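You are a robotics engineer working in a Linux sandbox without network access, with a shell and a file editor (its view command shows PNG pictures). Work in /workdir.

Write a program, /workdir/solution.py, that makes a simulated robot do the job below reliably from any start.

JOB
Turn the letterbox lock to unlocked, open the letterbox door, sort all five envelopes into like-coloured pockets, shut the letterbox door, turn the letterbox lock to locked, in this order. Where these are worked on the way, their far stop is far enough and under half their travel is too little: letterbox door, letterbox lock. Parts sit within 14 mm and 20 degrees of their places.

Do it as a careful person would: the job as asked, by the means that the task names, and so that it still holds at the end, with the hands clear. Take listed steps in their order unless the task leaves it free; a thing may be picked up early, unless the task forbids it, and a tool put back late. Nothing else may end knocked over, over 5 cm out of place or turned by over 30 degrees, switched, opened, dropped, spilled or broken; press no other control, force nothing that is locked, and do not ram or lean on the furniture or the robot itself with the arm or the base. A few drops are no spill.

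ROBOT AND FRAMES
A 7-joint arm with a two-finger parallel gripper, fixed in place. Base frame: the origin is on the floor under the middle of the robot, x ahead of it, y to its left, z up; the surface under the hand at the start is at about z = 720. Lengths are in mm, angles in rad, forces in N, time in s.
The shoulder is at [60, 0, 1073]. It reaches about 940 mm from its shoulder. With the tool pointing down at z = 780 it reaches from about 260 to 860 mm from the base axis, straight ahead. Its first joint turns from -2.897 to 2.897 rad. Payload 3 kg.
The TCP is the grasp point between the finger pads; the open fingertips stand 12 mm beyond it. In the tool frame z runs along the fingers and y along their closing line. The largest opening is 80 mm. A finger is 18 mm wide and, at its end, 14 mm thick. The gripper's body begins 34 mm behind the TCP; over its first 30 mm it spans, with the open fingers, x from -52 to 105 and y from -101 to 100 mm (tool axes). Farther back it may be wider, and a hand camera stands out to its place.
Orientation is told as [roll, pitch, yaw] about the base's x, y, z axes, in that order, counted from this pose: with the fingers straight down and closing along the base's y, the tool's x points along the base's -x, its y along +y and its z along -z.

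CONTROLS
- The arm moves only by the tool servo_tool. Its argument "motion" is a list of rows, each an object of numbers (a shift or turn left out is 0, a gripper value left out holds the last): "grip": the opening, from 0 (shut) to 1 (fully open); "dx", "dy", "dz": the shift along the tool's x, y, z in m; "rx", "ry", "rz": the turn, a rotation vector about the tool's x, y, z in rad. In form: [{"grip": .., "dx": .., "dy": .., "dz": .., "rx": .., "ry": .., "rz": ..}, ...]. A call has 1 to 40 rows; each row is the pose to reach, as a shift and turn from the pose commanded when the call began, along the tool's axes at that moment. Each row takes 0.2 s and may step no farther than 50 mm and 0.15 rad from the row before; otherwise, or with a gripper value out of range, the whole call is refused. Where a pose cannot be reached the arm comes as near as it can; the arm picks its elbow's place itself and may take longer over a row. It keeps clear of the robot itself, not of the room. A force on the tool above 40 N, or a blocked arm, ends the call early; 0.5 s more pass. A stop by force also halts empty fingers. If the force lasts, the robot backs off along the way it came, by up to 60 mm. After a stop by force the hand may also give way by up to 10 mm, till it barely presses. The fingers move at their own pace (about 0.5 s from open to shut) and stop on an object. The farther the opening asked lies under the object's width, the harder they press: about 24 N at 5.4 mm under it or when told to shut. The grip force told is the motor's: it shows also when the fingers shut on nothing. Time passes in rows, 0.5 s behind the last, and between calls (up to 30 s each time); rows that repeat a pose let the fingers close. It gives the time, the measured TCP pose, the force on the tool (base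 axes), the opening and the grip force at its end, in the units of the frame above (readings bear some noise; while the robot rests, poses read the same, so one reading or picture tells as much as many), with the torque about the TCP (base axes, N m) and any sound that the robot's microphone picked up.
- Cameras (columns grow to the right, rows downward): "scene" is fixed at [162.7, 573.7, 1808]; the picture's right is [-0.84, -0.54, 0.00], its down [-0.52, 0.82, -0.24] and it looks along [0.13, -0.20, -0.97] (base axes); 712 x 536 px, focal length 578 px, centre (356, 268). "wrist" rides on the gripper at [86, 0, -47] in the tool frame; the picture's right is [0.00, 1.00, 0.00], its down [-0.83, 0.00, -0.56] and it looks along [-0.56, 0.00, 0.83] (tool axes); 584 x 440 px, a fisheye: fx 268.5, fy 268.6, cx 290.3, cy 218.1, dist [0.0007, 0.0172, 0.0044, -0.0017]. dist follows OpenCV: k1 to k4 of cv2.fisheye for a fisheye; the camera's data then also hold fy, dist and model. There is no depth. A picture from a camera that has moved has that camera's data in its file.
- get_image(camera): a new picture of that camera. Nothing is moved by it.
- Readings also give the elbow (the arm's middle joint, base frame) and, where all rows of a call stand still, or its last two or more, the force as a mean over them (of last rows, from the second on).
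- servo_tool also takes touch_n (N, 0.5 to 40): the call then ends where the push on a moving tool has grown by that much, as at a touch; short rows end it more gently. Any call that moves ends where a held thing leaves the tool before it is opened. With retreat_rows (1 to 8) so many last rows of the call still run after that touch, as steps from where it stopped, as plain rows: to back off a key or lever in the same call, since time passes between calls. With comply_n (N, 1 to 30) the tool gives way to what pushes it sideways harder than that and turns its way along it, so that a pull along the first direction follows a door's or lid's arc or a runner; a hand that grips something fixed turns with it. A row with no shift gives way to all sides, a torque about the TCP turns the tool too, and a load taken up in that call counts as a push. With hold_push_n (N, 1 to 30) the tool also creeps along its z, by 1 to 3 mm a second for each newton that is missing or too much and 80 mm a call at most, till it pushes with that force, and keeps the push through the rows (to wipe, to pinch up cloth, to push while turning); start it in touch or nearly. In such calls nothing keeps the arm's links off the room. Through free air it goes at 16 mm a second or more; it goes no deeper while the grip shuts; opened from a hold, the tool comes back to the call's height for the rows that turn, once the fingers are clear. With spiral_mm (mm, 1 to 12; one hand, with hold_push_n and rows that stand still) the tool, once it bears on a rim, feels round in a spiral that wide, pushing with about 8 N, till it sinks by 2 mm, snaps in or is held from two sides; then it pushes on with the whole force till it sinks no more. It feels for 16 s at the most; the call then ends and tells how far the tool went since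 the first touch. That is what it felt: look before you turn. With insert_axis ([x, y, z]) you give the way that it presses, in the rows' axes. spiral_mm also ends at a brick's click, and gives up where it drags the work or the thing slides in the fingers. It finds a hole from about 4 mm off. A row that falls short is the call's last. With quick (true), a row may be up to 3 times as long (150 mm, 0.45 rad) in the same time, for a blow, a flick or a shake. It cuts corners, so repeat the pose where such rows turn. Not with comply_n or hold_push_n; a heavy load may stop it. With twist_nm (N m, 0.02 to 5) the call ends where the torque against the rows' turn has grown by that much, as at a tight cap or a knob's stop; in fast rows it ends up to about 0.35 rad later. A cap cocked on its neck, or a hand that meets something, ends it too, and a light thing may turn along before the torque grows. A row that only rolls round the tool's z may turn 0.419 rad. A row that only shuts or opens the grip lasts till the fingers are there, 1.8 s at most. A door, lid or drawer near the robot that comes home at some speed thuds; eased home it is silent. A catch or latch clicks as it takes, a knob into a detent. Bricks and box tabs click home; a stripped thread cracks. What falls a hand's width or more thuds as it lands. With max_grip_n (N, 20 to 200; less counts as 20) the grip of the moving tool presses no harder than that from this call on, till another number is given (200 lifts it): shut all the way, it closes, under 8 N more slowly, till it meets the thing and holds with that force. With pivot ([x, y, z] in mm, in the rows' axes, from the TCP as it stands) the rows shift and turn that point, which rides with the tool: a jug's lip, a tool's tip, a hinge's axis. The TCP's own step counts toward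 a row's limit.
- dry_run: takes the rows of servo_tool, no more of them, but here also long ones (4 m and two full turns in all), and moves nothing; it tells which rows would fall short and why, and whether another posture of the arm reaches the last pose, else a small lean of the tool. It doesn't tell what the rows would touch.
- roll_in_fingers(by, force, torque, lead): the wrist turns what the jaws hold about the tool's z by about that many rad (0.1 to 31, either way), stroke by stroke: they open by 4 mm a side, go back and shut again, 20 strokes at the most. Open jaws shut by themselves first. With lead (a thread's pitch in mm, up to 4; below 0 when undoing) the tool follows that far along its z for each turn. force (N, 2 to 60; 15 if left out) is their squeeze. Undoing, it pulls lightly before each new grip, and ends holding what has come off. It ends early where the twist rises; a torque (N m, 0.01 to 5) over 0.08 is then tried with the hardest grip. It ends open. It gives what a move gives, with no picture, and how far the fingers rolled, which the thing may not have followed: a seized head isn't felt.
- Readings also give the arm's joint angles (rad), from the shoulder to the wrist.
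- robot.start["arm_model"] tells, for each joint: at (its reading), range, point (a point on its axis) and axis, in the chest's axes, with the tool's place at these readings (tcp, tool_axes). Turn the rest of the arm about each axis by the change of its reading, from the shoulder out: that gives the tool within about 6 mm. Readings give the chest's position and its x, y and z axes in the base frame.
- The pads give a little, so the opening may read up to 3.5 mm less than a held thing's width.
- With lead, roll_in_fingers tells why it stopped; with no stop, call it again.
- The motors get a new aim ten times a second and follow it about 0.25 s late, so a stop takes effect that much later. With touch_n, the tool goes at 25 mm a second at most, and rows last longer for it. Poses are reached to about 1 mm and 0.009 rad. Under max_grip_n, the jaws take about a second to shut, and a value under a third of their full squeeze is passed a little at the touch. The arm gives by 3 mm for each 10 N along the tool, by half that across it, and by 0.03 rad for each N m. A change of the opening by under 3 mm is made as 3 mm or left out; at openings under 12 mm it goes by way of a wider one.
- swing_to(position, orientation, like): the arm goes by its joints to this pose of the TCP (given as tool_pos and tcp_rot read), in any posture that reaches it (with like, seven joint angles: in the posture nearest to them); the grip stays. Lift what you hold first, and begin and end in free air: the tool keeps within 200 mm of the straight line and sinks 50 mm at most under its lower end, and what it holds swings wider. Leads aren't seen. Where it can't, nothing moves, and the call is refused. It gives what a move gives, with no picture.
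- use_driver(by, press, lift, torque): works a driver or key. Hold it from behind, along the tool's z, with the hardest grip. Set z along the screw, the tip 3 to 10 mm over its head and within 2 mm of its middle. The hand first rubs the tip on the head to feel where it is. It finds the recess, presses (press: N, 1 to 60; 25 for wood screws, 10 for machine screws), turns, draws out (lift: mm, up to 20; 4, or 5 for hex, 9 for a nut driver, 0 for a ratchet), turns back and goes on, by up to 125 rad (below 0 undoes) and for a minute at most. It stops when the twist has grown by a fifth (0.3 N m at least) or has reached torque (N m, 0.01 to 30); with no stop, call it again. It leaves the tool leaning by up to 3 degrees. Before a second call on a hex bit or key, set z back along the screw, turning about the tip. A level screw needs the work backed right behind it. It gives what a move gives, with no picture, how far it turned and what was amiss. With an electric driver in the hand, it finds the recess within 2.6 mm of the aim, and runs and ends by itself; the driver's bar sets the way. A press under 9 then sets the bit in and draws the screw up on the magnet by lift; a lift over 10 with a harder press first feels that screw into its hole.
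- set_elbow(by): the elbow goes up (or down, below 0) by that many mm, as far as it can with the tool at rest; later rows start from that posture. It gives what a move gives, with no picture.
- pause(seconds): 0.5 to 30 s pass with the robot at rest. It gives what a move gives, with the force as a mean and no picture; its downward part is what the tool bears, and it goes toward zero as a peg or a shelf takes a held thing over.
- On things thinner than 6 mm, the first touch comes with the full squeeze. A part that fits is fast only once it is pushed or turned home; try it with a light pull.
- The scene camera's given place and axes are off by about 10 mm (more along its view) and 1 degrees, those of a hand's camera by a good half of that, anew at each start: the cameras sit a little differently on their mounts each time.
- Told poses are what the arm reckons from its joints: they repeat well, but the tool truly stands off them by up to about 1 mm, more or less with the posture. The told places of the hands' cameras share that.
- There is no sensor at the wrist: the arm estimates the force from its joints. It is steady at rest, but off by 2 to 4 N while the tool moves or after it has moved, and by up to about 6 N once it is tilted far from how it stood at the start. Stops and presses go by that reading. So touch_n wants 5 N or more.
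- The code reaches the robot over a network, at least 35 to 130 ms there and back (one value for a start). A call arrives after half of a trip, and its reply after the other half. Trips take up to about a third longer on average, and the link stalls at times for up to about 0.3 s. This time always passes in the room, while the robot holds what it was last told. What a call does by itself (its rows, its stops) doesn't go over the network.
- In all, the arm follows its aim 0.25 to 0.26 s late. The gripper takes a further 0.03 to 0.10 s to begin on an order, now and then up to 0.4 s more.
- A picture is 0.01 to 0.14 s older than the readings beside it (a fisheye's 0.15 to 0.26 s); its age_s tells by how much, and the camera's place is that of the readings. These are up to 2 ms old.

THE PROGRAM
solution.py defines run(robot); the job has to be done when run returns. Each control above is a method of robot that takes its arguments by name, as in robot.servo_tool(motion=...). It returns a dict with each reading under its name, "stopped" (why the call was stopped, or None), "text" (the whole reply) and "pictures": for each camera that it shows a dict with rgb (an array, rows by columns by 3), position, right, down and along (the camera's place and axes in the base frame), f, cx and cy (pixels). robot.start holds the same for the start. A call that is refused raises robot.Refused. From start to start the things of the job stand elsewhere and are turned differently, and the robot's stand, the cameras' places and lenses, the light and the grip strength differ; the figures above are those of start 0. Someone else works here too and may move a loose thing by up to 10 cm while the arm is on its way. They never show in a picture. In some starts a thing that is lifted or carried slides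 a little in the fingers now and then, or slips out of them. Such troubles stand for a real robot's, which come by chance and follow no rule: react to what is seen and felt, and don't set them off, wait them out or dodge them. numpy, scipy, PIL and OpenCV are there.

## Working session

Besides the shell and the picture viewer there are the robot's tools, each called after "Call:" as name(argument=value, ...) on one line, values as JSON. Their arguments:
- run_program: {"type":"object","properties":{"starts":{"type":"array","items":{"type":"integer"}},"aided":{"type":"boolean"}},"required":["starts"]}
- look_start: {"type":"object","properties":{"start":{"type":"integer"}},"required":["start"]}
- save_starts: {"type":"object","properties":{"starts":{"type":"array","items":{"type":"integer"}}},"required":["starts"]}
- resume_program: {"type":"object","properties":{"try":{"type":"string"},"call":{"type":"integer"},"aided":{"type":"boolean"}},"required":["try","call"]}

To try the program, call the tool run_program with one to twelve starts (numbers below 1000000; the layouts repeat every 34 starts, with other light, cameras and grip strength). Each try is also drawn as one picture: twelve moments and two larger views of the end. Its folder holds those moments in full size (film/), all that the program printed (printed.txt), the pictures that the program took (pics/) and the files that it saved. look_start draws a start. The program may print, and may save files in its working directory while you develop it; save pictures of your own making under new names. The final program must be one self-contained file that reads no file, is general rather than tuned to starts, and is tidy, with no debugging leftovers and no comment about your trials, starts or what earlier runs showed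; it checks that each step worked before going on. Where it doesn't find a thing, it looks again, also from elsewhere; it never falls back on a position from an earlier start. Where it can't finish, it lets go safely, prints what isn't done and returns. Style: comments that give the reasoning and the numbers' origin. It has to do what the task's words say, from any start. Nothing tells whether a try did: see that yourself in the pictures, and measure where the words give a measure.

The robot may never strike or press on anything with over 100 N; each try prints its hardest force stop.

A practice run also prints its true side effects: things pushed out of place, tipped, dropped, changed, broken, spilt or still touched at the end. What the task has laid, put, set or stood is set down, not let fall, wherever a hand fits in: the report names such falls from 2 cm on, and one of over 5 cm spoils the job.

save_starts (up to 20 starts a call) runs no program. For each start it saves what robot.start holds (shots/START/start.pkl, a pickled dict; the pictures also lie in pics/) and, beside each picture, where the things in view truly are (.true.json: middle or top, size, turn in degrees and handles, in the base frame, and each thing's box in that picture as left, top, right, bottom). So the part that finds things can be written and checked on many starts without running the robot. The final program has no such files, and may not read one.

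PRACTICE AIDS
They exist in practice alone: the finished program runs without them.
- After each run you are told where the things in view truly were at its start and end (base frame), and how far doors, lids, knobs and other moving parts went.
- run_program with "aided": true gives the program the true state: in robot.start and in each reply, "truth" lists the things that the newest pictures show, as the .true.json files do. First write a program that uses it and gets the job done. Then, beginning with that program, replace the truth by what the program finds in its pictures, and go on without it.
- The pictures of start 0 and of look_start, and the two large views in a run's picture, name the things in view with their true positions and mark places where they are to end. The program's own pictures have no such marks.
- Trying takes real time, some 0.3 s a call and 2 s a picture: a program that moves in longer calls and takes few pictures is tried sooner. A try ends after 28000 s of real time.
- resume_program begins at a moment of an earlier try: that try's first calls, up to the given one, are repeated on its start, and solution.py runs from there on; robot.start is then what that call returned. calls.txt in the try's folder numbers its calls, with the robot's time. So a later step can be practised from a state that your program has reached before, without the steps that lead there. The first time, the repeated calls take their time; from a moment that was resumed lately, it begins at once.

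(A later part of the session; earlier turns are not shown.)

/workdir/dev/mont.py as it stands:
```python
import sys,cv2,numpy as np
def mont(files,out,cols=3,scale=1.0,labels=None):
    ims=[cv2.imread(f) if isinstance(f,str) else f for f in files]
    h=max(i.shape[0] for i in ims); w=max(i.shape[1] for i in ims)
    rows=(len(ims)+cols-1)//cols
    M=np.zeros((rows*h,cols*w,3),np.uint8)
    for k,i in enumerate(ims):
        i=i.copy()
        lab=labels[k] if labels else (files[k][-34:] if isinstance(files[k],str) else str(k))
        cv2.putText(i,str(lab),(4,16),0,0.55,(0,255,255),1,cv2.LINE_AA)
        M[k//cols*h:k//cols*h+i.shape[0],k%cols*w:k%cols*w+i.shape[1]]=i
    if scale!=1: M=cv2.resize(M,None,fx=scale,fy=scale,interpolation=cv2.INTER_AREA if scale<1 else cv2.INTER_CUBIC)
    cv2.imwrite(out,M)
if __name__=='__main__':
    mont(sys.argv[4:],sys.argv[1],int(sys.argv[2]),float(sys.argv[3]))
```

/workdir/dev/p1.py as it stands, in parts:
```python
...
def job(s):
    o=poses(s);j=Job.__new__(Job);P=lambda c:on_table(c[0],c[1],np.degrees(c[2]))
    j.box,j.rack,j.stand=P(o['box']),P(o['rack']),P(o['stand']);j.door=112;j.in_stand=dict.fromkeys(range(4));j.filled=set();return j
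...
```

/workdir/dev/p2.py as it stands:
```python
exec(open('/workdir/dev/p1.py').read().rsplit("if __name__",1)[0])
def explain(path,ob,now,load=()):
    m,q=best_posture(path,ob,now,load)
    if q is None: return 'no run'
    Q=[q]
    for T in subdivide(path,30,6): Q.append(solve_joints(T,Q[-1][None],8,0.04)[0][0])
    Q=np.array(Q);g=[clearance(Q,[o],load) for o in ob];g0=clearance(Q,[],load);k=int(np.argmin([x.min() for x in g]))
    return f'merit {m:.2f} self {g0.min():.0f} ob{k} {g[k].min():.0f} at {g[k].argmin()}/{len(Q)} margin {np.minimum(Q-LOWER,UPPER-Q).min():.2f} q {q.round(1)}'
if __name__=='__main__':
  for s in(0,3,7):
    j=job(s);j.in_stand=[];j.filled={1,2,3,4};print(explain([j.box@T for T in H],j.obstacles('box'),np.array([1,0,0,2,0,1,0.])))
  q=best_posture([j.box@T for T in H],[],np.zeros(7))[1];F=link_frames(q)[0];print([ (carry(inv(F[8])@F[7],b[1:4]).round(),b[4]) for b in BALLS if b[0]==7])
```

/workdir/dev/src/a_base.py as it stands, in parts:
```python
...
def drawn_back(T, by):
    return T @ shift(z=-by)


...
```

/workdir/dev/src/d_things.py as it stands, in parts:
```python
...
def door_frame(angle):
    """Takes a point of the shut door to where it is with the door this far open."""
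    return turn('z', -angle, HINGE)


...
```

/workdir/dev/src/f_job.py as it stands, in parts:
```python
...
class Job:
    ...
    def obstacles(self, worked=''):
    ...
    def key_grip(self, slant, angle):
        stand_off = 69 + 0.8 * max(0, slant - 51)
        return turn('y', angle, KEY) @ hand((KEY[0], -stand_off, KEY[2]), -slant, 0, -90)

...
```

View /workdir/start0/pics/000_scene.png

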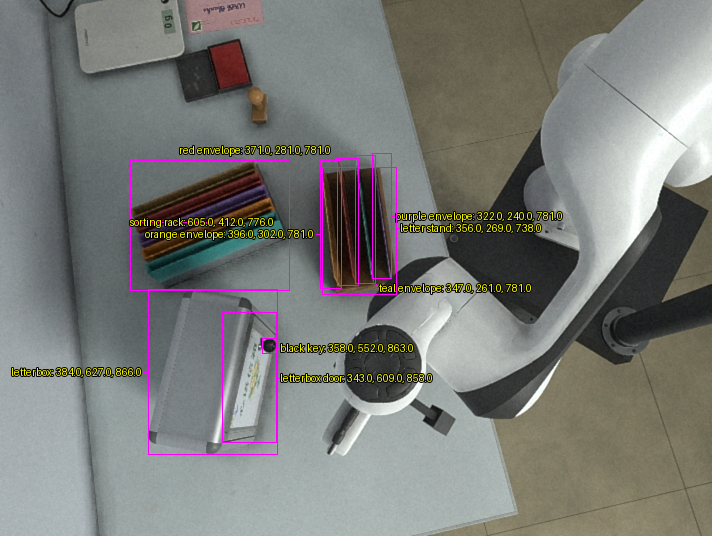

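```bash
cd /workdir/dev; ./build.sh a_base.py b_plan.py c_arm.py d_things.py f_job.py z_aided.py; cat p1.py; python layouts.py
```

```text
import sys
for f in 'a_base b_plan c_arm d_things f_job'.split(): exec(open(f'/workdir/dev/src/{f}.py').read())
from layouts import poses
def job(s):
    o=poses(s);j=Job.__new__(Job);P=lambda c:on_table(c[0],c[1],np.degrees(c[2]))
    j.box,j.rack,j.stand=P(o['box']),P(o['rack']),P(o['stand']);j.door=112;j.in_stand=dict.fromkeys(range(4));j.filled=set();return j
def handgap(path,ob,load=()):
    b=np.vstack([BALLS[BALLS[:,0]==8][:,1:],[(0,0,-135,46),(0,0,-190,50)]]+[(*p,4) for p in load]);best=(999,)
    for n,T in enumerate([path[0]]+subdivide(path,15,4)):
        P=carry(T,b[:,:3])
        for k,(F,h,w) in enumerate(ob):
            if w or k==0: continue
            d=np.abs((P-F[:3,3])@F[:3,:3])-h;g=np.linalg.norm(np.maximum(d,0),axis=1)+np.minimum(d.max(1),0)-b[:,3]
            if g.min()<best[0]: best=(g.min(),k,b[g.argmin(),:3],n)
    return best
slide, hook, pull, unhook = ([hand(*row) for row in rows] for rows in (SLIDE, HOOK, PULL, UNHOOK))
way_in = [shift(-8) @ drawn_back(slide[0], 130), shift(-6) @ drawn_back(slide[0], 16),drawn_back(slide[0], 12)]
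H=way_in+slide+hook+pull+unhook
at = letter_frame((0,-91,222), 32,48) @ shift(z=-2) @ PINCH
W=[shift(*at[:3, 3] + by) @ letter_frame((0, 0, 0), s, l) @ shift(11, 11, 0) @ PINCH for by, s, l in WITHDRAW]
LOAD=carry(inv(PINCH), outline(-120, 0, -230, 0))
if __name__=='__main__':
  for s in range(34):
    j=job(s);line=f'{s:2d} '
    for done in ((),(3,),(3,2),(0,1,2,3)):
        j.in_stand=[i for i in range(4) if i not in done];j.filled={(2,4,1,3)[i] for i in done};ob=j.obstacles('box')
        a=handgap([j.box@T for T in H],ob);b=handgap([j.box@T for T in W],ob,LOAD)
        line+=f'| {a[0]:4.0f} o{a[1]:2d} {str(a[2].astype(int)):16s} n{a[3]:2d} w{b[0]:4.0f}'
    print(line)
0 {'box': [384, 627, -67], 'rack': [605, 412, 56], 'stand': [356, 268, -50]}
1 {'box': [375, 699, -41], 'rack': [624, 547, 74], 'stand': [499, 297, -56]}
2 {'box': [351, 720, -54], 'rack': [555, 555, 23], 'stand': [351, 405, -56]}
3 {'box': [407, 589, -34], 'rack': [594, 335, 137], 'stand': [543, 94, -54]}
4 {'box': [365, 717, -68], 'rack': [560, 536, 46], 'stand': [338, 339, -41]}
5 {'box': [459, 633, -79], 'rack': [643, 410, -9], 'stand': [454, 203, -54]}
6 {'box': [361, 726, -73], 'rack': [603, 531, -19], 'stand': [411, 393, -32]}
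7 {'box': [348, 573, -57], 'rack': [563, 358, 130], 'stand': [397, 228, -54]}
8 {'box': [281, 569, -27], 'rack': [561, 373, -62], 'stand': [407, 189, -70]}
9 {'box': [409, 654, -25], 'rack': [686, 497, 120], 'stand': [461, 258, -71]}
10 {'box': [437, 539, -28], 'rack': [659, 374, -128], 'stand': [452, 202, -61]}
11 {'box': [357, 586, -20], 'rack': [598, 373, -122], 'stand': [466, 160, -56]}
12 {'box': [432, 569, -58], 'rack': [679, 413, 71], 'stand': [519, 232, -44]}
13 {'box': [426, 568, -56], 'rack': [707, 393, 100], 'stand': [482, 208, -55]}
14 {'box': [372, 651, -11], 'rack': [630, 433, -119], 'stand': [383, 275, -71]}
15 {'box': [392, 571, -30], 'rack': [667, 363, -142], 'stand': [458, 184, -25]}
16 {'box': [442, 652, -38], 'rack': [637, 446, 106], 'stand': [424, 242, -55]}
17 {'box': [398, 696, -65], 'rack': [622, 440, -62], 'stand': [465, 246, -13]}
18 {'box': [386, 609, -18], 'rack': [655, 501, -127], 'stand': [412, 310, -54]}
19 {'box': [453, 696, -63], 'rack': [670, 478, -38], 'stand': [607, 231, -51]}
20 {'box': [336, 687, -54], 'rack': [523, 487, -113], 'stand': [436, 246, -43]}
21 {'box': [403, 618, -29], 'rack': [639, 422, 34], 'stand': [409, 259, -64]}
22 {'box': [412, 651, -22], 'rack': [636, 482, 78], 'stand': [492, 259, -40]}
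23 {'box': [407, 708, -45], 'rack': [658, 499, -162], 'stand': [395, 340, -44]}
24 {'box': [383, 664, -52], 'rack': [624, 420, -88], 'stand': [458, 216, -65]}
25 {'box': [490, 602, -31], 'rack': [679, 372, -166], 'stand': [519, 147, -56]}
26 {'box': [410, 702, -70], 'rack': [651, 493, 130], 'stand': [570, 261, -48]}
27 {'box': [389, 696, -69], 'rack': [605, 452, 98], 'stand': [437, 223, -57]}
28 {'box': [426, 530, -48], 'rack': [680, 371, 142], 'stand': [475, 187, -63]}
29 {'box': [406, 668, -73], 'rack': [643, 489, 10], 'stand': [385, 375, -54]}
30 {'box': [438, 646, -51], 'rack': [685, 387, -79], 'stand': [539, 196, -44]}
31 {'box': [345, 729, -10], 'rack': [614, 568, -104], 'stand': [485, 352, -44]}
32 {'box': [717, 256, -114], 'rack': [697, -77, 162], 'stand': [419, -88, -66]}
33 {'box': [712, 218, -122], 'rack': [780, -116, 83], 'stand': [467, -117, -67]}
```

Call:
run_program(starts=[0], aided=true)

```text
start 0: the program ran to its end; ended at 374 s after 240 calls; force stops 0; side effects: none; picture: runs/022_start0/film.png
truly, at the start (base frame, mm): letterbox door middle [343.0, 609.0, 858.0], turned to 0.0 degrees (shut 0.0, open 112.0); sorting rack middle [605.0, 412.0, 776.0], turned 56.0 degrees; red envelope middle [371.0, 281.0, 781.0], turned -50.0 degrees; purple envelope middle [322.0, 240.0, 781.0], turned -50.0 degrees; orange envelope middle [396.0, 302.0, 781.0], turned -50.0 degrees; teal envelope middle [347.0, 261.0, 781.0], turned -50.0 degrees; black key middle [358.0, 552.0, 863.0], turned 23.0 degrees; letterbox middle [384.0, 627.0, 866.0], turned -67.0 degrees; letter stand middle [356.0, 269.0, 738.0], turned -50.0 degrees
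truly, at the end (base frame, mm): letterbox lock middle [376.0, 552.0, 863.0], turned to 0.5 degrees (shut 0.0, open 90.0); letterbox door middle [344.0, 611.0, 858.0], turned to 0.2 degrees (shut 0.0, open 112.0); sorting rack middle [605.0, 412.0, 776.0], turned 56.0 degrees; brown envelope middle [652.0, 385.0, 821.0], turned 56.0 degrees; red envelope middle [620.0, 402.0, 797.0], turned -124.0 degrees; purple envelope middle [593.0, 420.0, 807.0], turned -124.0 degrees; orange envelope middle [567.0, 439.0, 817.0], turned 56.0 degrees; teal envelope middle [540.0, 456.0, 826.0], turned -124.0 degrees; black key middle [359.0, 553.0, 863.0], turned 24.0 degrees; letterbox middle [385.0, 628.0, 866.0], turned -67.0 degrees; letter stand middle [357.0, 270.0, 738.0], turned -50.0 degrees
truly, parts that move: letterbox door turns from 0 (shut) to 112 (open) degrees: 0 at the start, 0 to 112 on the way, 0.2 at the end; letterbox lock turns from 0 (shut) to 90 (open) degrees: 0 at the start, 0 to 88.6 on the way, 0.5 at the end
, 940.0] 
hook t 256.1 op 79.6 0.2 box [384.0, 627.0, 866.0] -67.0 0 door 112.0 lock 88.6 env [  7.6   7.6 112. ] y-90 t70 [724.0, 940.0] 
hook t 259.9 op 79.6 0.0 box [384.0, 627.0, 866.0] -67.0 0 door 112.0 lock 88.6 env [-29.2   8.  112. ] y-90 t70 [724.0, 940.0] 
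hook t 261.4 op 79.6 0.0 box [384.0, 627.0, 866.0] -67.0 0 door 112.0 lock 88.6 env [-30.1   8.4 112. ] y-90 t70 [724.0, 940.0] 
hook t 264.6 op 79.6 0.1 box [384.0, 627.0, 866.0] -67.0 0 door 111.8 lock 88.6 env [-33.9 -31.2 113. ] y57 t108 [724.0, 942.0] 
hook t 267.0 op 79.6 0.0 box [384.0, 627.0, 866.0] -67.0 0 door 111.8 lock 88.6 env [-33.5 -30.3 113. ] y57 t108 [724.0, 942.0] 
hook t 269.2 op 79.6 0.1 box [384.0, 627.0, 866.0] -67.0 0 door 111.8 lock 88.6 env [-33.5 -30.3 113. ] y57 t108 [724.0, 942.0] 
tipped t 269.2 op 79.6 0.1 box [384.0, 627.0, 866.0] -67.0 0 door 111.8 lock 88.6 env [-33.5 -30.3 113. ] y57 t108 [724.0, 942.0] 
prepinch t 273.4 op 79.6 0.1 box [384.0, 627.0, 866.0] -67.0 0 door 111.8 lock 88.6 env [-33.5 -30.3 113. ] y57 t108 [724.0, 942.0] 
pinched t 282.5 op 0.4 24.2 box [384.0, 627.0, 866.0] -67.0 0 door 111.8 lock 88.6 env [ -9.5   0.8 130. ] y58 t108 [741.0, 960.0] 
taken t 289.5 op 0.4 24.2 box [384.0, 627.0, 866.0] -67.0 0 door 112.0 lock 88.6 env [  -3.8 -147.2  250. ] y84 t118 [869.0, 1072.0] 
option (0, 0)
lrack t 305.8 op 0.2 23.8 box [384.0, 627.0, 866.0] -67.0 0 door 112.0 lock 88.6 env [323.7 155.9 238. ] y123 t90 [891.0, 1025.0] 
lrim t 307.6 op 0.2 23.9 box [384.0, 627.0, 866.0] -67.0 0 door 112.0 lock 88.6 env [322.7 156.3 158. ] y123 t90 [811.0, 945.0] 
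lin t 309.6 op 0.2 23.2 box [384.0, 627.0, 866.0] -67.0 0 door 112.0 lock 88.6 env [323.1 157.2 139. ] y123 t90 [795.0, 922.0] 
lplaced t 315.4 op 12.2 0.1 box [384.0, 627.0, 866.0] -67.0 0 door 112.0 lock 88.6 env [327.5 152.1 101. ] y123 t90 [732.0, 910.0] 
pushed t 341.9 op 0.0 17.9 box [384.0, 627.0, 866.0] -67.0 0 door 0.0 lock 88.6 env [327.5 152.1 101. ] y123 t90 [732.0, 910.0] 
slant 51
key t 357.0 op 80.0 0.0 box [384.0, 627.0, 866.0] -67.0 0 door 0.0 lock 88.6 env [327.5 152.1 101. ] y123 t90 [732.0, 910.0] 
gripped t 362.8 op 5.6 23.8 box [384.0, 628.0, 866.0] -67.0 0 door -0.0 lock 88.6 env [327.5 152.1 101. ] y123 t90 [732.0, 910.0] 
turned t 370.4 op 5.3 23.8 box [385.0, 628.0, 866.0] -67.0 0 door 0.2 lock 0.6 env [327.5 152.1 101. ] y123 t90 [732.0, 910.0] 
keyleft t 373.7 op 24.2 0.0 box [385.0, 628.0, 866.0] -67.0 0 door 0.2 lock 0.5 env [328.  150.8 101. ] y123 t90 [732.0, 910.0]
```

```bash
cd /workdir/runs/022_start0; cat printed.txt | cut -c1-200 | grep -v '^door' | tail -42; ls
```

```text
touched True [-0.1  0.5  0.1] [0.2, -1.0, 2.2]
placed3 t 169.9 op 11.6 0.1 box [384.0, 627.0, 866.0] -67.0 0 door 112.0 lock 88.6 env [  7.6   7.6 112. ] y-90 t70 [724.0, 940.0] 
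along (np.float64(4.020566666305109), 0)
stand0 t 175.6 op 14.6 0.2 box [384.0, 627.0, 866.0] -67.0 0 door 112.0 lock 88.6 env [  7.6   7.6 112. ] y-90 t70 [724.0, 940.0] 
gripped t 180.7 op 1.6 24.2 box [384.0, 627.0, 866.0] -67.0 0 door 112.0 lock 88.6 env [  7.6   7.6 112. ] y-90 t70 [724.0, 940.0] 
lifted0 t 184.3 op 1.6 23.7 box [384.0, 627.0, 866.0] -67.0 0 door 112.0 lock 88.6 env [  7.6   7.6 112. ] y-90 t70 [724.0, 940.0] 
rack2 t 188.0 op 1.6 23.6 box [384.0, 627.0, 866.0] -67.0 0 door 112.0 lock 88.6 env [  7.6   7.6 112. ] y-90 t70 [724.0, 940.0] 
rim2 t 189.4 op 1.6 24.4 box [384.0, 627.0, 866.0] -67.0 0 door 112.0 lock 88.6 env [  7.6   7.6 112. ] y-90 t70 [724.0, 940.0] 
touched False [ 0.5  0.4 -0.4] [-0.8, 1.0, 5.9]
placed2 t 199.6 op 11.6 0.0 box [384.0, 627.0, 866.0] -67.0 0 door 112.0 lock 88.6 env [  7.6   7.6 112. ] y-90 t70 [724.0, 940.0] 
along (np.float64(3.5019686308134883), 0)
stand2 t 205.6 op 14.6 0.1 box [384.0, 627.0, 866.0] -67.0 0 door 112.0 lock 88.6 env [  7.6   7.6 112. ] y-90 t70 [724.0, 940.0] 
gripped t 210.8 op 1.6 23.7 box [384.0, 627.0, 866.0] -67.0 0 door 112.0 lock 88.6 env [  7.6   7.6 112. ] y-90 t70 [724.0, 940.0] 
lifted2 t 214.3 op 1.6 24.1 box [384.0, 627.0, 866.0] -67.0 0 door 112.0 lock 88.6 env [  7.6   7.6 112. ] y-90 t70 [724.0, 940.0] 
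rack1 t 218.7 op 1.6 24.8 box [384.0, 627.0, 866.0] -67.0 0 door 112.0 lock 88.6 env [  7.6   7.6 112. ] y-90 t70 [724.0, 940.0] 
rim1 t 220.1 op 1.6 24.3 box [384.0, 627.0, 866.0] -67.0 0 door 112.0 lock 88.6 env [  7.6   7.6 112. ] y-90 t70 [724.0, 940.0] 
touched False [0.5 0.3 0.4] [-1.1, -0.8, 5.4]
placed1 t 230.0 op 11.6 0.1 box [384.0, 627.0, 866.0] -67.0 0 door 112.0 lock 88.6 env [  7.6   7.6 112. ] y-90 t70 [724.0, 940.0] 
open t 242.7 op 79.6 0.0 box [384.0, 627.0, 866.0] -67.0 0 door 112.0 lock 88.6 env [  7.6   7.6 112. ] y-90 t70 [724.0, 940.0] 
prehook t 250.9 op 79.6 0.0 box [384.0, 627.0, 866.0] -67.0 0 door 112.0 lock 88.6 env [  7.6   7.6 112. ] y-90 t70 [724.0, 940.0] 
hook t 254.2 op 79.6 0.1 box [384.0, 627.0, 866.0] -67.0 0 door 112.0 lock 88.6 env [  7.6   7.6 112. ] y-90 t70 [724.0, 940.0] 
hook t 256.1 op 79.6 0.2 box [384.0, 627.0, 866.0] -67.0 0 door 112.0 lock 88.6 env [  7.6   7.6 112. ] y-90 t70 [724.0, 940.0] 
hook t 259.9 op 79.6 0.0 box [384.0, 627.0, 866.0] -67.0 0 door 112.0 lock 88.6 env [-29.2   8.  112. ] y-90 t70 [724.0, 940.0] 
hook t 261.4 op 79.6 0.0 box [384.0, 627.0, 866.0] -67.0 0 door 112.0 lock 88.6 env [-30.1   8.4 112. ] y-90 t70 [724.0, 940.0] 
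hook t 264.6 op 79.6 0.1 box [384.0, 627.0, 866.0] -67.0 0 door 111.8 lock 88.6 env [-33.9 -31.2 113. ] y57 t108 [724.0, 942.0] 
hook t 267.0 op 79.6 0.0 box [384.0, 627.0, 866.0] -67.0 0 door 111.8 lock 88.6 env [-33.5 -30.3 113. ] y57 t108 [724.0, 942.0] 
hook t 269.2 op 79.6 0.1 box [384.0, 627.0, 866.0] -67.0 0 door 111.8 lock 88.6 env [-33.5 -30.3 113. ] y57 t108 [724.0, 942.0] 
tipped t 269.2 op 79.6 0.1 box [384.0, 627.0, 866.0] -67.0 0 door 111.8 lock 88.6 env [-33.5 -30.3 113. ] y57 t108 [724.0, 942.0] 
prepinch t 273.4 op 79.6 0.1 box [384.0, 627.0, 866.0] -67.0 0 door 111.8 lock 88.6 env [-33.5 -30.3 113. ] y57 t108 [724.0, 942.0] 
pinched t 282.5 op 0.4 24.2 box [384.0, 627.0, 866.0] -67.0 0 door 111.8 lock 88.6 env [ -9.5   0.8 130. ] y58 t108 [741.0, 960.0] 
taken t 289.5 op 0.4 24.2 box [384.0, 627.0, 866.0] -67.0 0 door 112.0 lock 88.6 env [  -3.8 -147.2  250. ] y84 t118 [869.0, 1072.0] 
option (0, 0)
lrack t 305.8 op 0.2 23.8 box [384.0, 627.0, 866.0] -67.0 0 door 112.0 lock 88.6 env [323.7 155.9 238. ] y123 t90 [891.0, 1025.0] 
lrim t 307.6 op 0.2 23.9 box [384.0, 627.0, 866.0] -67.0 0 door 112.0 lock 88.6 env [322.7 156.3 158. ] y123 t90 [811.0, 945.0] 
lin t 309.6 op 0.2 23.2 box [384.0, 627.0, 866.0] -67.0 0 door 112.0 lock 88.6 env [323.1 157.2 139. ] y123 t90 [795.0, 922.0] 
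lplaced t 315.4 op 12.2 0.1 box [384.0, 627.0, 866.0] -67.0 0 door 112.0 lock 88.6 env [327.5 152.1 101. ] y123 t90 [732.0, 910.0] 
pushed t 341.9 op 0.0 17.9 box [384.0, 627.0, 866.0] -67.0 0 door 0.0 lock 88.6 env [327.5 152.1 101. ] y123 t90 [732.0, 910.0] 
slant 51
key t 357.0 op 80.0 0.0 box [384.0, 627.0, 866.0] -67.0 0 door 0.0 lock 88.6 env [327.5 152.1 101. ] y123 t90 [732.0, 910.0] 
gripped t 362.8 op 5.6 23.8 box [384.0, 628.0, 866.0] -67.0 0 door -0.0 lock 88.6 env [327.5 152.1 101. ] y123 t90 [732.0, 910.0] 
turned t 370.4 op 5.3 23.8 box [385.0, 628.0, 866.0] -67.0 0 door 0.2 lock 0.6 env [327.5 152.1 101. ] y123 t90 [732.0, 910.0] 
keyleft t 373.7 op 24.2 0.0 box [385.0, 628.0, 866.0] -67.0 0 door 0.2 lock 0.5 env [328.  150.8 101. ] y123 t90 [732.0, 910.0] 
calls.txt
film
film.png
pics
printed.txt
solution.py
v00_survey_scene.pkl
v00_survey_scene.png
v00_survey_wrist.pkl
v00_survey_wrist.png
v01_door0_wrist.pkl
v01_door0_wrist.png
v02_door1_wrist.pkl
v02_door1_wrist.png
v03_door2_wrist.pkl
v03_door2_wrist.png
v04_door3_wrist.pkl
v04_door3_wrist.png
v05_door4_wrist.pkl
v05_door4_wrist.png
v06_door5_wrist.pkl
v06_door5_wrist.png
v07_key_wrist.pkl
v07_key_wrist.png
v08_keyleft_wrist.pkl
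v08_keyleft_wrist.png
v09_pushed_wrist.pkl
v09_pushed_wrist.png
v10_stand1_wrist.pkl
v10_stand1_wrist.png
v11_lifted1_wrist.pkl
v11_lifted1_wrist.png
v12_rack4_wrist.pkl
v12_rack4_wrist.png
v13_rim4_wrist.pkl
v13_rim4_wrist.png
v14_placed4_wrist.pkl
v14_placed4_wrist.png
v15_stand3_wrist.pkl
v15_stand3_wrist.png
v16_lifted3_wrist.pkl
v16_lifted3_wrist.png
v17_rack3_wrist.pkl
v17_rack3_wrist.png
v18_rim3_wrist.pkl
v18_rim3_wrist.png
v19_placed3_wrist.pkl
v19_placed3_wrist.png
v20_stand0_wrist.pkl
v20_stand0_wrist.png
v21_lifted0_wrist.pkl
v21_lifted0_wrist.png
v22_rack2_wrist.pkl
v22_rack2_wrist.png
v23_rim2_wrist.pkl
v23_rim2_wrist.png
v24_placed2_wrist.pkl
v24_placed2_wrist.png
v25_stand2_wrist.pkl
v25_stand2_wrist.png
v26_lifted2_wrist.pkl
v26_lifted2_wrist.png
v27_rack1_wrist.pkl
v27_rack1_wrist.png
v28_rim1_wrist.pkl
v28_rim1_wrist.png
v29_placed1_wrist.pkl
v29_placed1_wrist.png
v30_open_wrist.pkl
v30_open_wrist.png
v31_prehook_wrist.pkl
v31_prehook_wrist.png
v32_tipped_wrist.pkl
v32_tipped_wrist.png
v33_prepinch_wrist.pkl
v33_prepinch_wrist.png
v34_taken_wrist.pkl
v34_taken_wrist.png
v35_lrack_wrist.pkl
v35_lrack_wrist.png
v36_lrim_wrist.pkl
v36_lrim_wrist.png
v37_lin_wrist.pkl
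v37_lin_wrist.png
v38_lplaced_wrist.pkl
v38_lplaced_wrist.png
v39_pushed_wrist.pkl
v39_pushed_wrist.png
v40_key_wrist.pkl
v40_key_wrist.png
v41_keyleft_wrist.pkl
v41_keyleft_wrist.png
```

View /workdir/runs/022_start0/film.png

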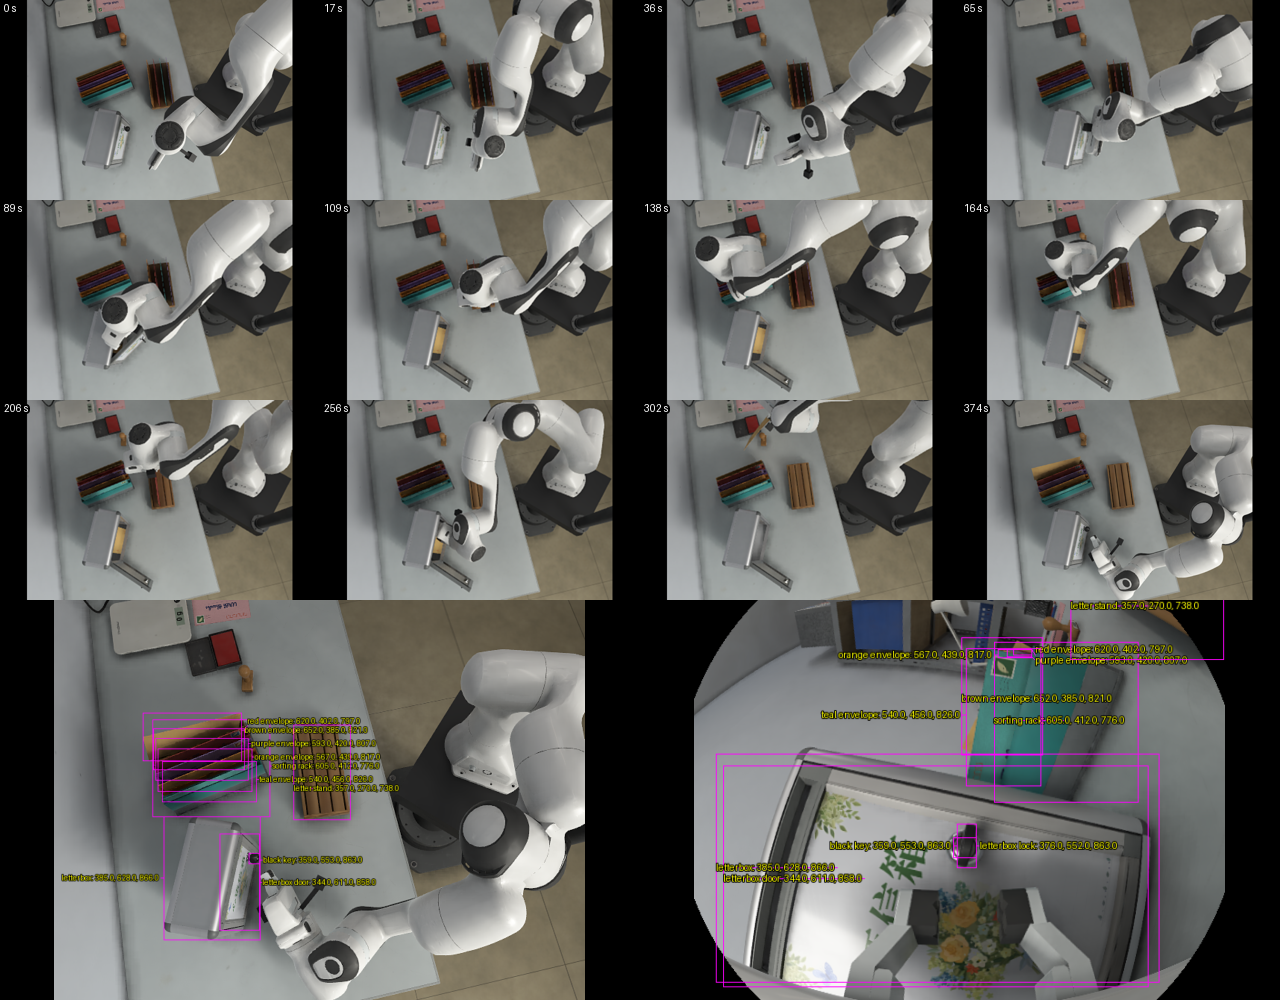

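```bash
cd /workdir/runs/022_start0; python /workdir/dev/mont.py /workdir/dev/m1.png 3 0.9 v30*.png v31*.png v32*.png v33*.png v34*.png v35*.png v36*.png v37*.png v38*.png
```

```text
(no output)
```

View /workdir/dev/m1.png

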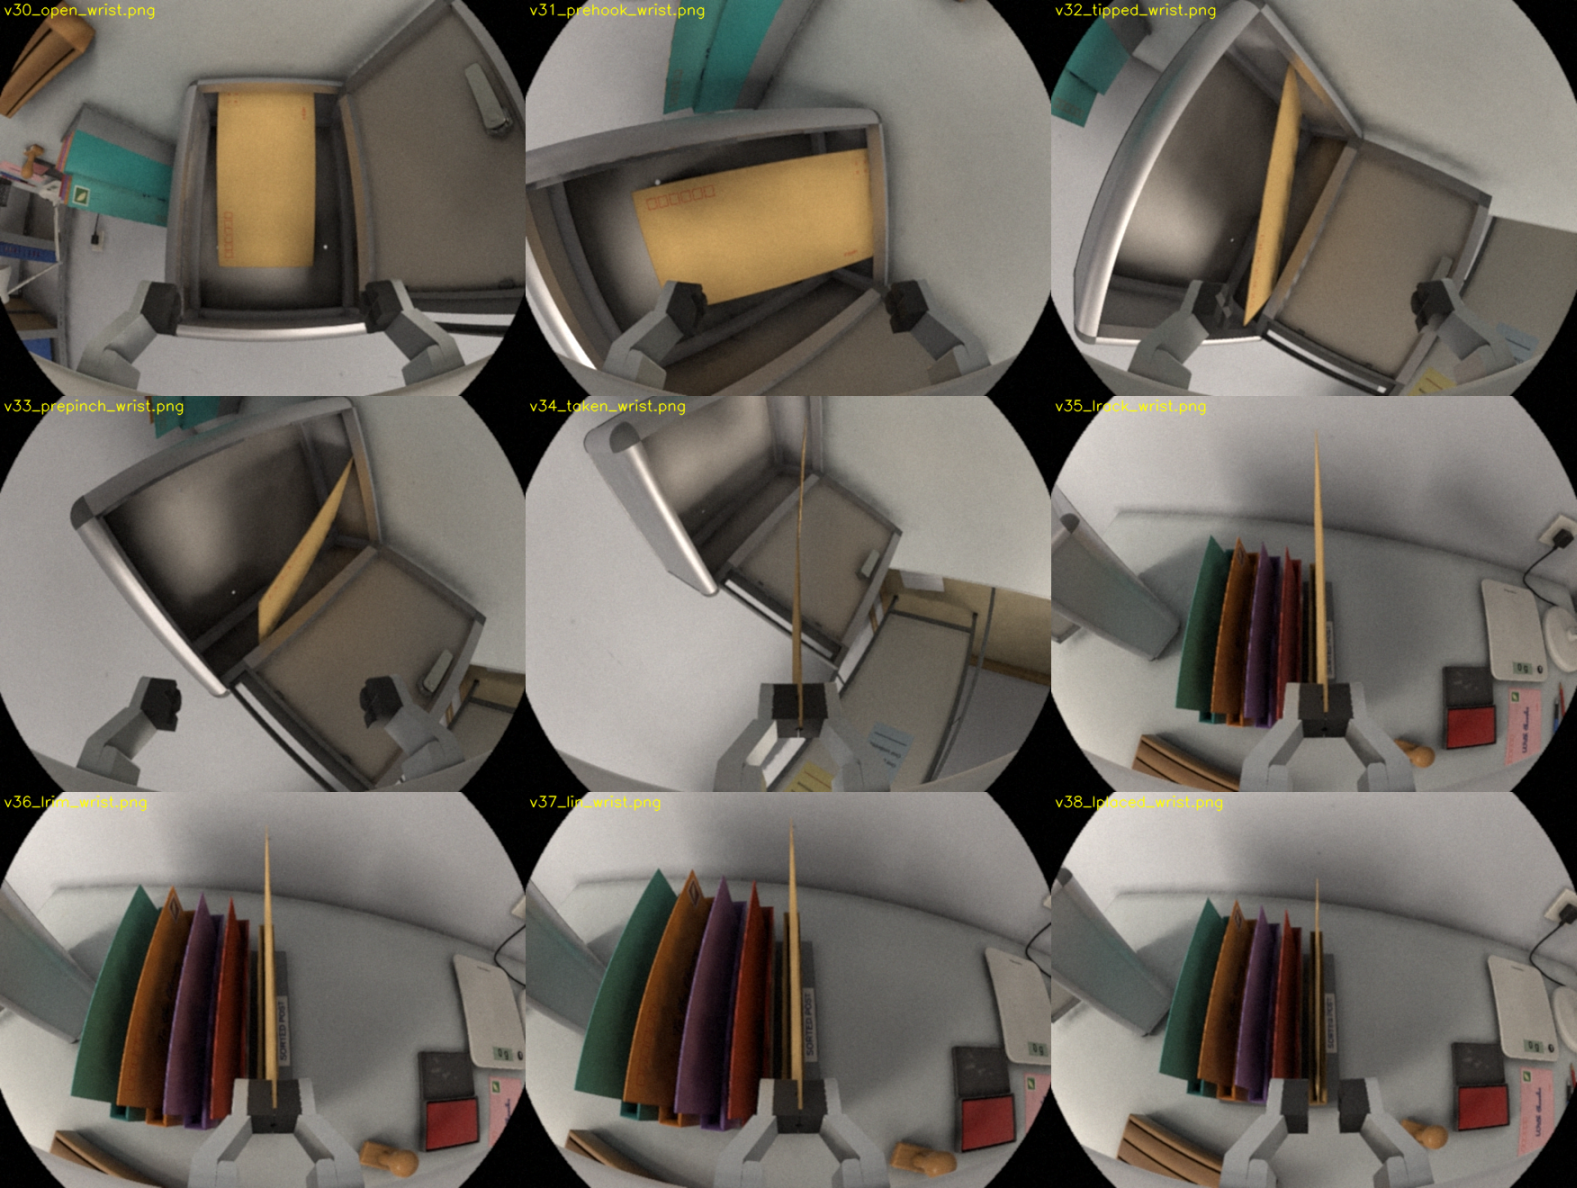

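```bash
cd /workdir/runs/022_start0; python /workdir/dev/mont.py /workdir/dev/m1.png 3 0.9 v10*.png v11*.png v12*.png v13*.png v14*.png v20*.png v25*.png v26*.png v27*.png
```

```text
(no output)
```

View /workdir/dev/m1.png

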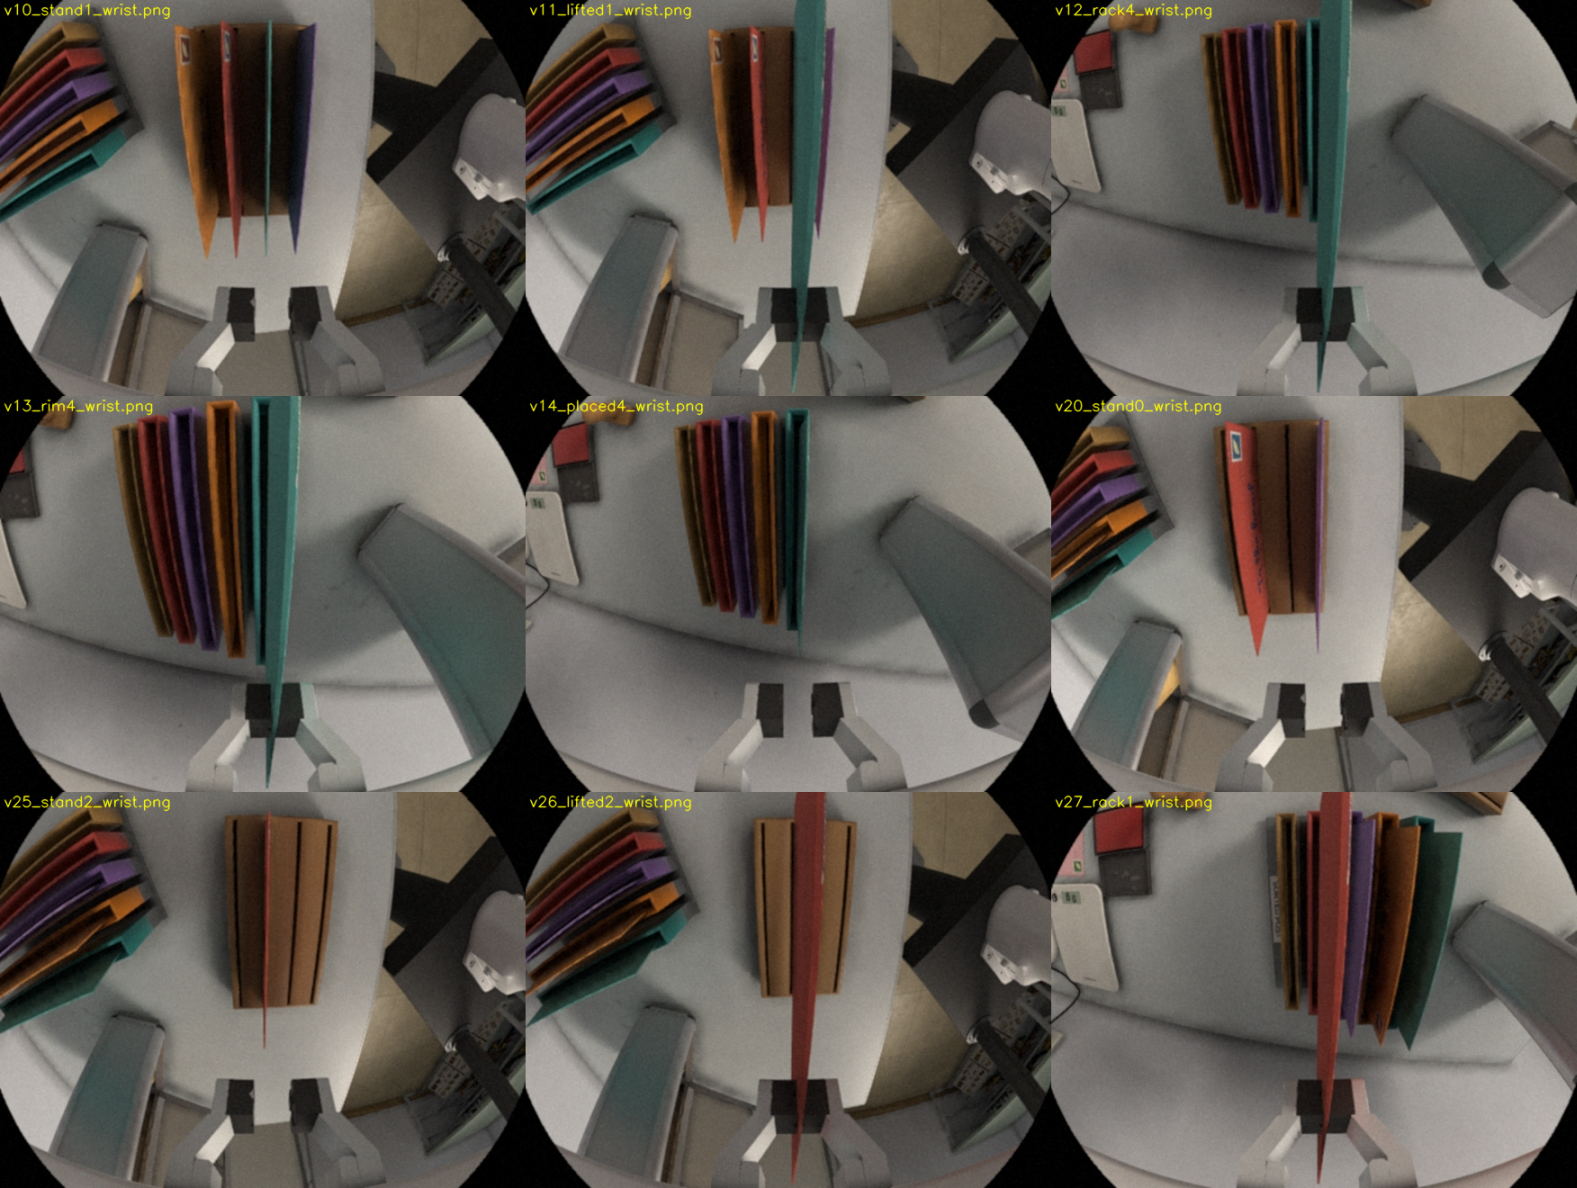

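```bash
cd /workdir
cd dev; cat > p3.py <<'EOF'
exec(open('/workdir/dev/p2.py').read().rsplit("if __name__",1)[0])
now=np.array([1,0,0,2,0,1,0.])
for s in map(int,sys.argv[1:]):
    j=job(s);j.door=0
    for nm,start,end,pull in (('unlock',0,103,28),('unlock0',0,103,0),('lock',90,-13,0)):
      for slant in (25,32,38,45,51,56):
        turning = [j.key_grip(slant, a) for a in np.linspace(start, end, 18)]
        if pull: turning += [j.key_grip(slant, a) for a in np.linspace(end, 90, 3)]
        pulling = [door_frame(a) @ turning[-1] for a in np.linspace(0, pull, 8)]
        path=[j.box@T for T in [drawn_back(turning[0], 70)]+turning+pulling+[drawn_back(pulling[-1], 45)]]
        print(s,nm,slant,explain(path,j.obstacles('box'),now))
EOF
python p3.py 7 18 0
```

```text
7 unlock 25 no run
7 unlock 32 no run
7 unlock 38 no run
7 unlock 45 no run
7 unlock 51 merit -67.18 self -58 ob0 -58 at 51/53 margin 0.04 q [ 2.5  1.2 -0.9  1.9 -0.6  1.2  0.8]
7 unlock 56 merit 1.64 self 6 ob0 6 at 0/53 margin 0.04 q [ 2.2  1.  -0.7  1.8 -0.8  1.4  0.9]
7 unlock0 25 no run
7 unlock0 32 merit 3.02 self 86 ob0 38 at 3/48 margin 0.04 q [ 0.6  1.1  1.   2.2 -2.2  2.3  1.1]
7 unlock0 38 merit 3.50 self 80 ob0 38 at 3/48 margin 0.16 q [ 0.6  1.2  1.1  2.1 -2.1  2.4  1. ]
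7 unlock0 45 merit 3.60 self 83 ob0 38 at 0/48 margin 0.19 q [ 0.7  1.1  1.   2.  -2.   2.4  1.1]
7 unlock0 51 merit 3.73 self 79 ob0 38 at 0/48 margin 0.24 q [ 0.7  1.2  1.   1.9 -1.9  2.4  1.1]
7 unlock0 56 merit 3.82 self 86 ob0 38 at 0/48 margin 0.27 q [ 0.9  1.1  0.9  1.8 -1.8  2.4  1.1]
7 lock 25 no run
7 lock 32 merit 2.99 self 76 ob0 25 at 47/48 margin 0.15 q [-0.3  1.3  1.4  2.7 -2.5  1.6  1.9]
7 lock 38 merit 3.11 self 63 ob0 22 at 47/48 margin 0.22 q [-0.4  1.5  1.5  2.7 -2.5  1.6  1.7]
7 lock 45 merit 3.04 self 61 ob0 20 at 47/48 margin 0.23 q [-0.4  1.5  1.5  2.6 -2.3  1.6  1.7]
7 lock 51 merit 2.96 self 59 ob0 18 at 47/48 margin 0.22 q [-0.4  1.5  1.6  2.6 -2.2  1.5  1.6]
7 lock 56 merit 3.12 self 62 ob0 16 at 47/48 margin 0.31 q [-0.4  1.4  1.6  2.5 -2.   1.5  1.6]
18 unlock 25 no run
18 unlock 32 no run
18 unlock 38 no run
18 unlock 45 merit -22.87 self 121 ob15 -14 at 29/53 margin 0.16 q [ 0.5  0.7  0.7  2.4 -2.6  1.7  1.1]
18 unlock 51 merit -11.57 self 112 ob15 -3 at 27/53 margin 0.23 q [ 0.4  0.8  0.8  2.4 -2.5  1.8  1. ]
18 unlock 56 merit 2.84 self 116 ob15 5 at 21/53 margin 0.40 q [ 0.6  0.8  0.7  2.3 -2.4  1.8  1.1]
18 unlock0 25 no run
18 unlock0 32 no run
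18 unlock0 38 merit -27.78 self 125 ob15 -19 at 21/48 margin 0.05 q [ 0.5  0.6  0.6  2.5 -2.7  1.6  1.2]
18 unlock0 45 merit -22.21 self 124 ob15 -14 at 29/48 margin 0.25 q [ 0.7  0.6  0.5  2.4 -2.5  1.6  1.2]
18 unlock0 51 merit -11.56 self 112 ob15 -3 at 27/48 margin 0.23 q [ 0.4  0.8  0.8  2.4 -2.5  1.8  1. ]
18 unlock0 56 merit 2.85 self 116 ob15 5 at 21/48 margin 0.40 q [ 0.6  0.8  0.7  2.3 -2.4  1.8  1.1]
18 lock 25 no run
18 lock 32 no run
18 lock 38 no run
18 lock 45 merit -22.36 self 118 ob15 -14 at 6/48 margin 0.22 q [-0.1  0.6  0.9  2.1 -2.5 -0.   1.8]
18 lock 51 merit -11.75 self 122 ob15 -3 at 9/48 margin 0.38 q [ 0.3  0.5  0.5  2.  -2.2 -0.2  1.6]
18 lock 56 merit -6.63 self 104 ob13 1 at 47/48 margin 0.33 q [-0.3  0.7  1.1  2.2 -1.5  0.3  0.7]
0 unlock 25 merit -67.22 self -59 ob0 -59 at 52/53 margin 0.17 q [-0.5 -1.5  2.   2.  -0.4  0.7  0.6]
0 unlock 32 merit -68.48 self -60 ob0 -60 at 52/53 margin 0.04 q [ 2.3  1.1 -0.9  1.9 -0.9  1.1  0.9]
0 unlock 38 merit -46.73 self -38 ob0 -38 at 52/53 margin 0.04 q [ 2.2  1.1 -0.8  1.7 -0.8  1.3  0.8]
0 unlock 45 merit 1.80 self 3 ob0 3 at 52/53 margin 0.06 q [ 2.1  1.1 -0.7  1.6 -0.8  1.4  0.8]
0 unlock 51 merit 3.19 self 27 ob0 27 at 52/53 margin 0.12 q [ 2.   1.2 -0.6  1.4 -0.7  1.6  0.7]
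0 unlock 56 merit 3.73 self 37 ob0 37 at 52/53 margin 0.21 q [ 2.   1.2 -0.6  1.3 -0.7  1.7  0.7]
0 unlock0 25 merit -57.15 self -49 ob0 -49 at 46/48 margin 0.18 q [-0.6 -1.3  2.   2.  -0.7  0.8  0.8]
0 unlock0 32 merit 3.06 self 67 ob12 34 at 37/48 margin 0.07 q [ 0.7  1.3  1.1  1.9 -2.3  2.4  0.8]
0 unlock0 38 merit 3.10 self 63 ob0 38 at 0/48 margin 0.06 q [ 0.7  1.4  1.1  1.7 -2.3  2.4  0.8]
0 unlock0 45 merit 3.30 self 71 ob0 38 at 0/48 margin 0.10 q [ 0.9  1.3  1.   1.6 -2.1  2.4  0.9]
0 unlock0 51 merit 3.90 self 36 ob0 36 at 0/48 margin 0.28 q [ 2.   1.2 -0.7  1.4 -0.7  1.5  0.7]
0 unlock0 56 merit 4.12 self 50 ob0 38 at 1/48 margin 0.37 q [ 2.   1.2 -0.7  1.3 -0.7  1.7  0.7]
0 lock 25 merit 2.89 self 71 ob0 28 at 47/48 margin 0.09 q [-0.1  1.5  1.4  2.5 -2.7  1.9  1.9]
0 lock 32 merit 3.01 self 67 ob0 25 at 47/48 margin 0.16 q [-0.1  1.5  1.5  2.4 -2.5  1.8  1.9]
0 lock 38 merit 3.08 self 62 ob0 22 at 47/48 margin 0.21 q [-0.1  1.5  1.5  2.4 -2.4  1.7  1.9]
0 lock 45 merit 3.02 self 61 ob0 20 at 47/48 margin 0.21 q [-0.1  1.4  1.5  2.3 -2.2  1.6  1.9]
0 lock 51 merit 3.49 self 28 ob0 18 at 47/48 margin 0.43 q [ 2.3  0.5 -1.1  2.4 -0.6  0.1  1.5]
0 lock 56 merit 3.46 self 71 ob0 16 at 47/48 margin 0.46 q [ 1.8  0.3 -0.7  2.3 -0.9  0.3  1.6]
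```

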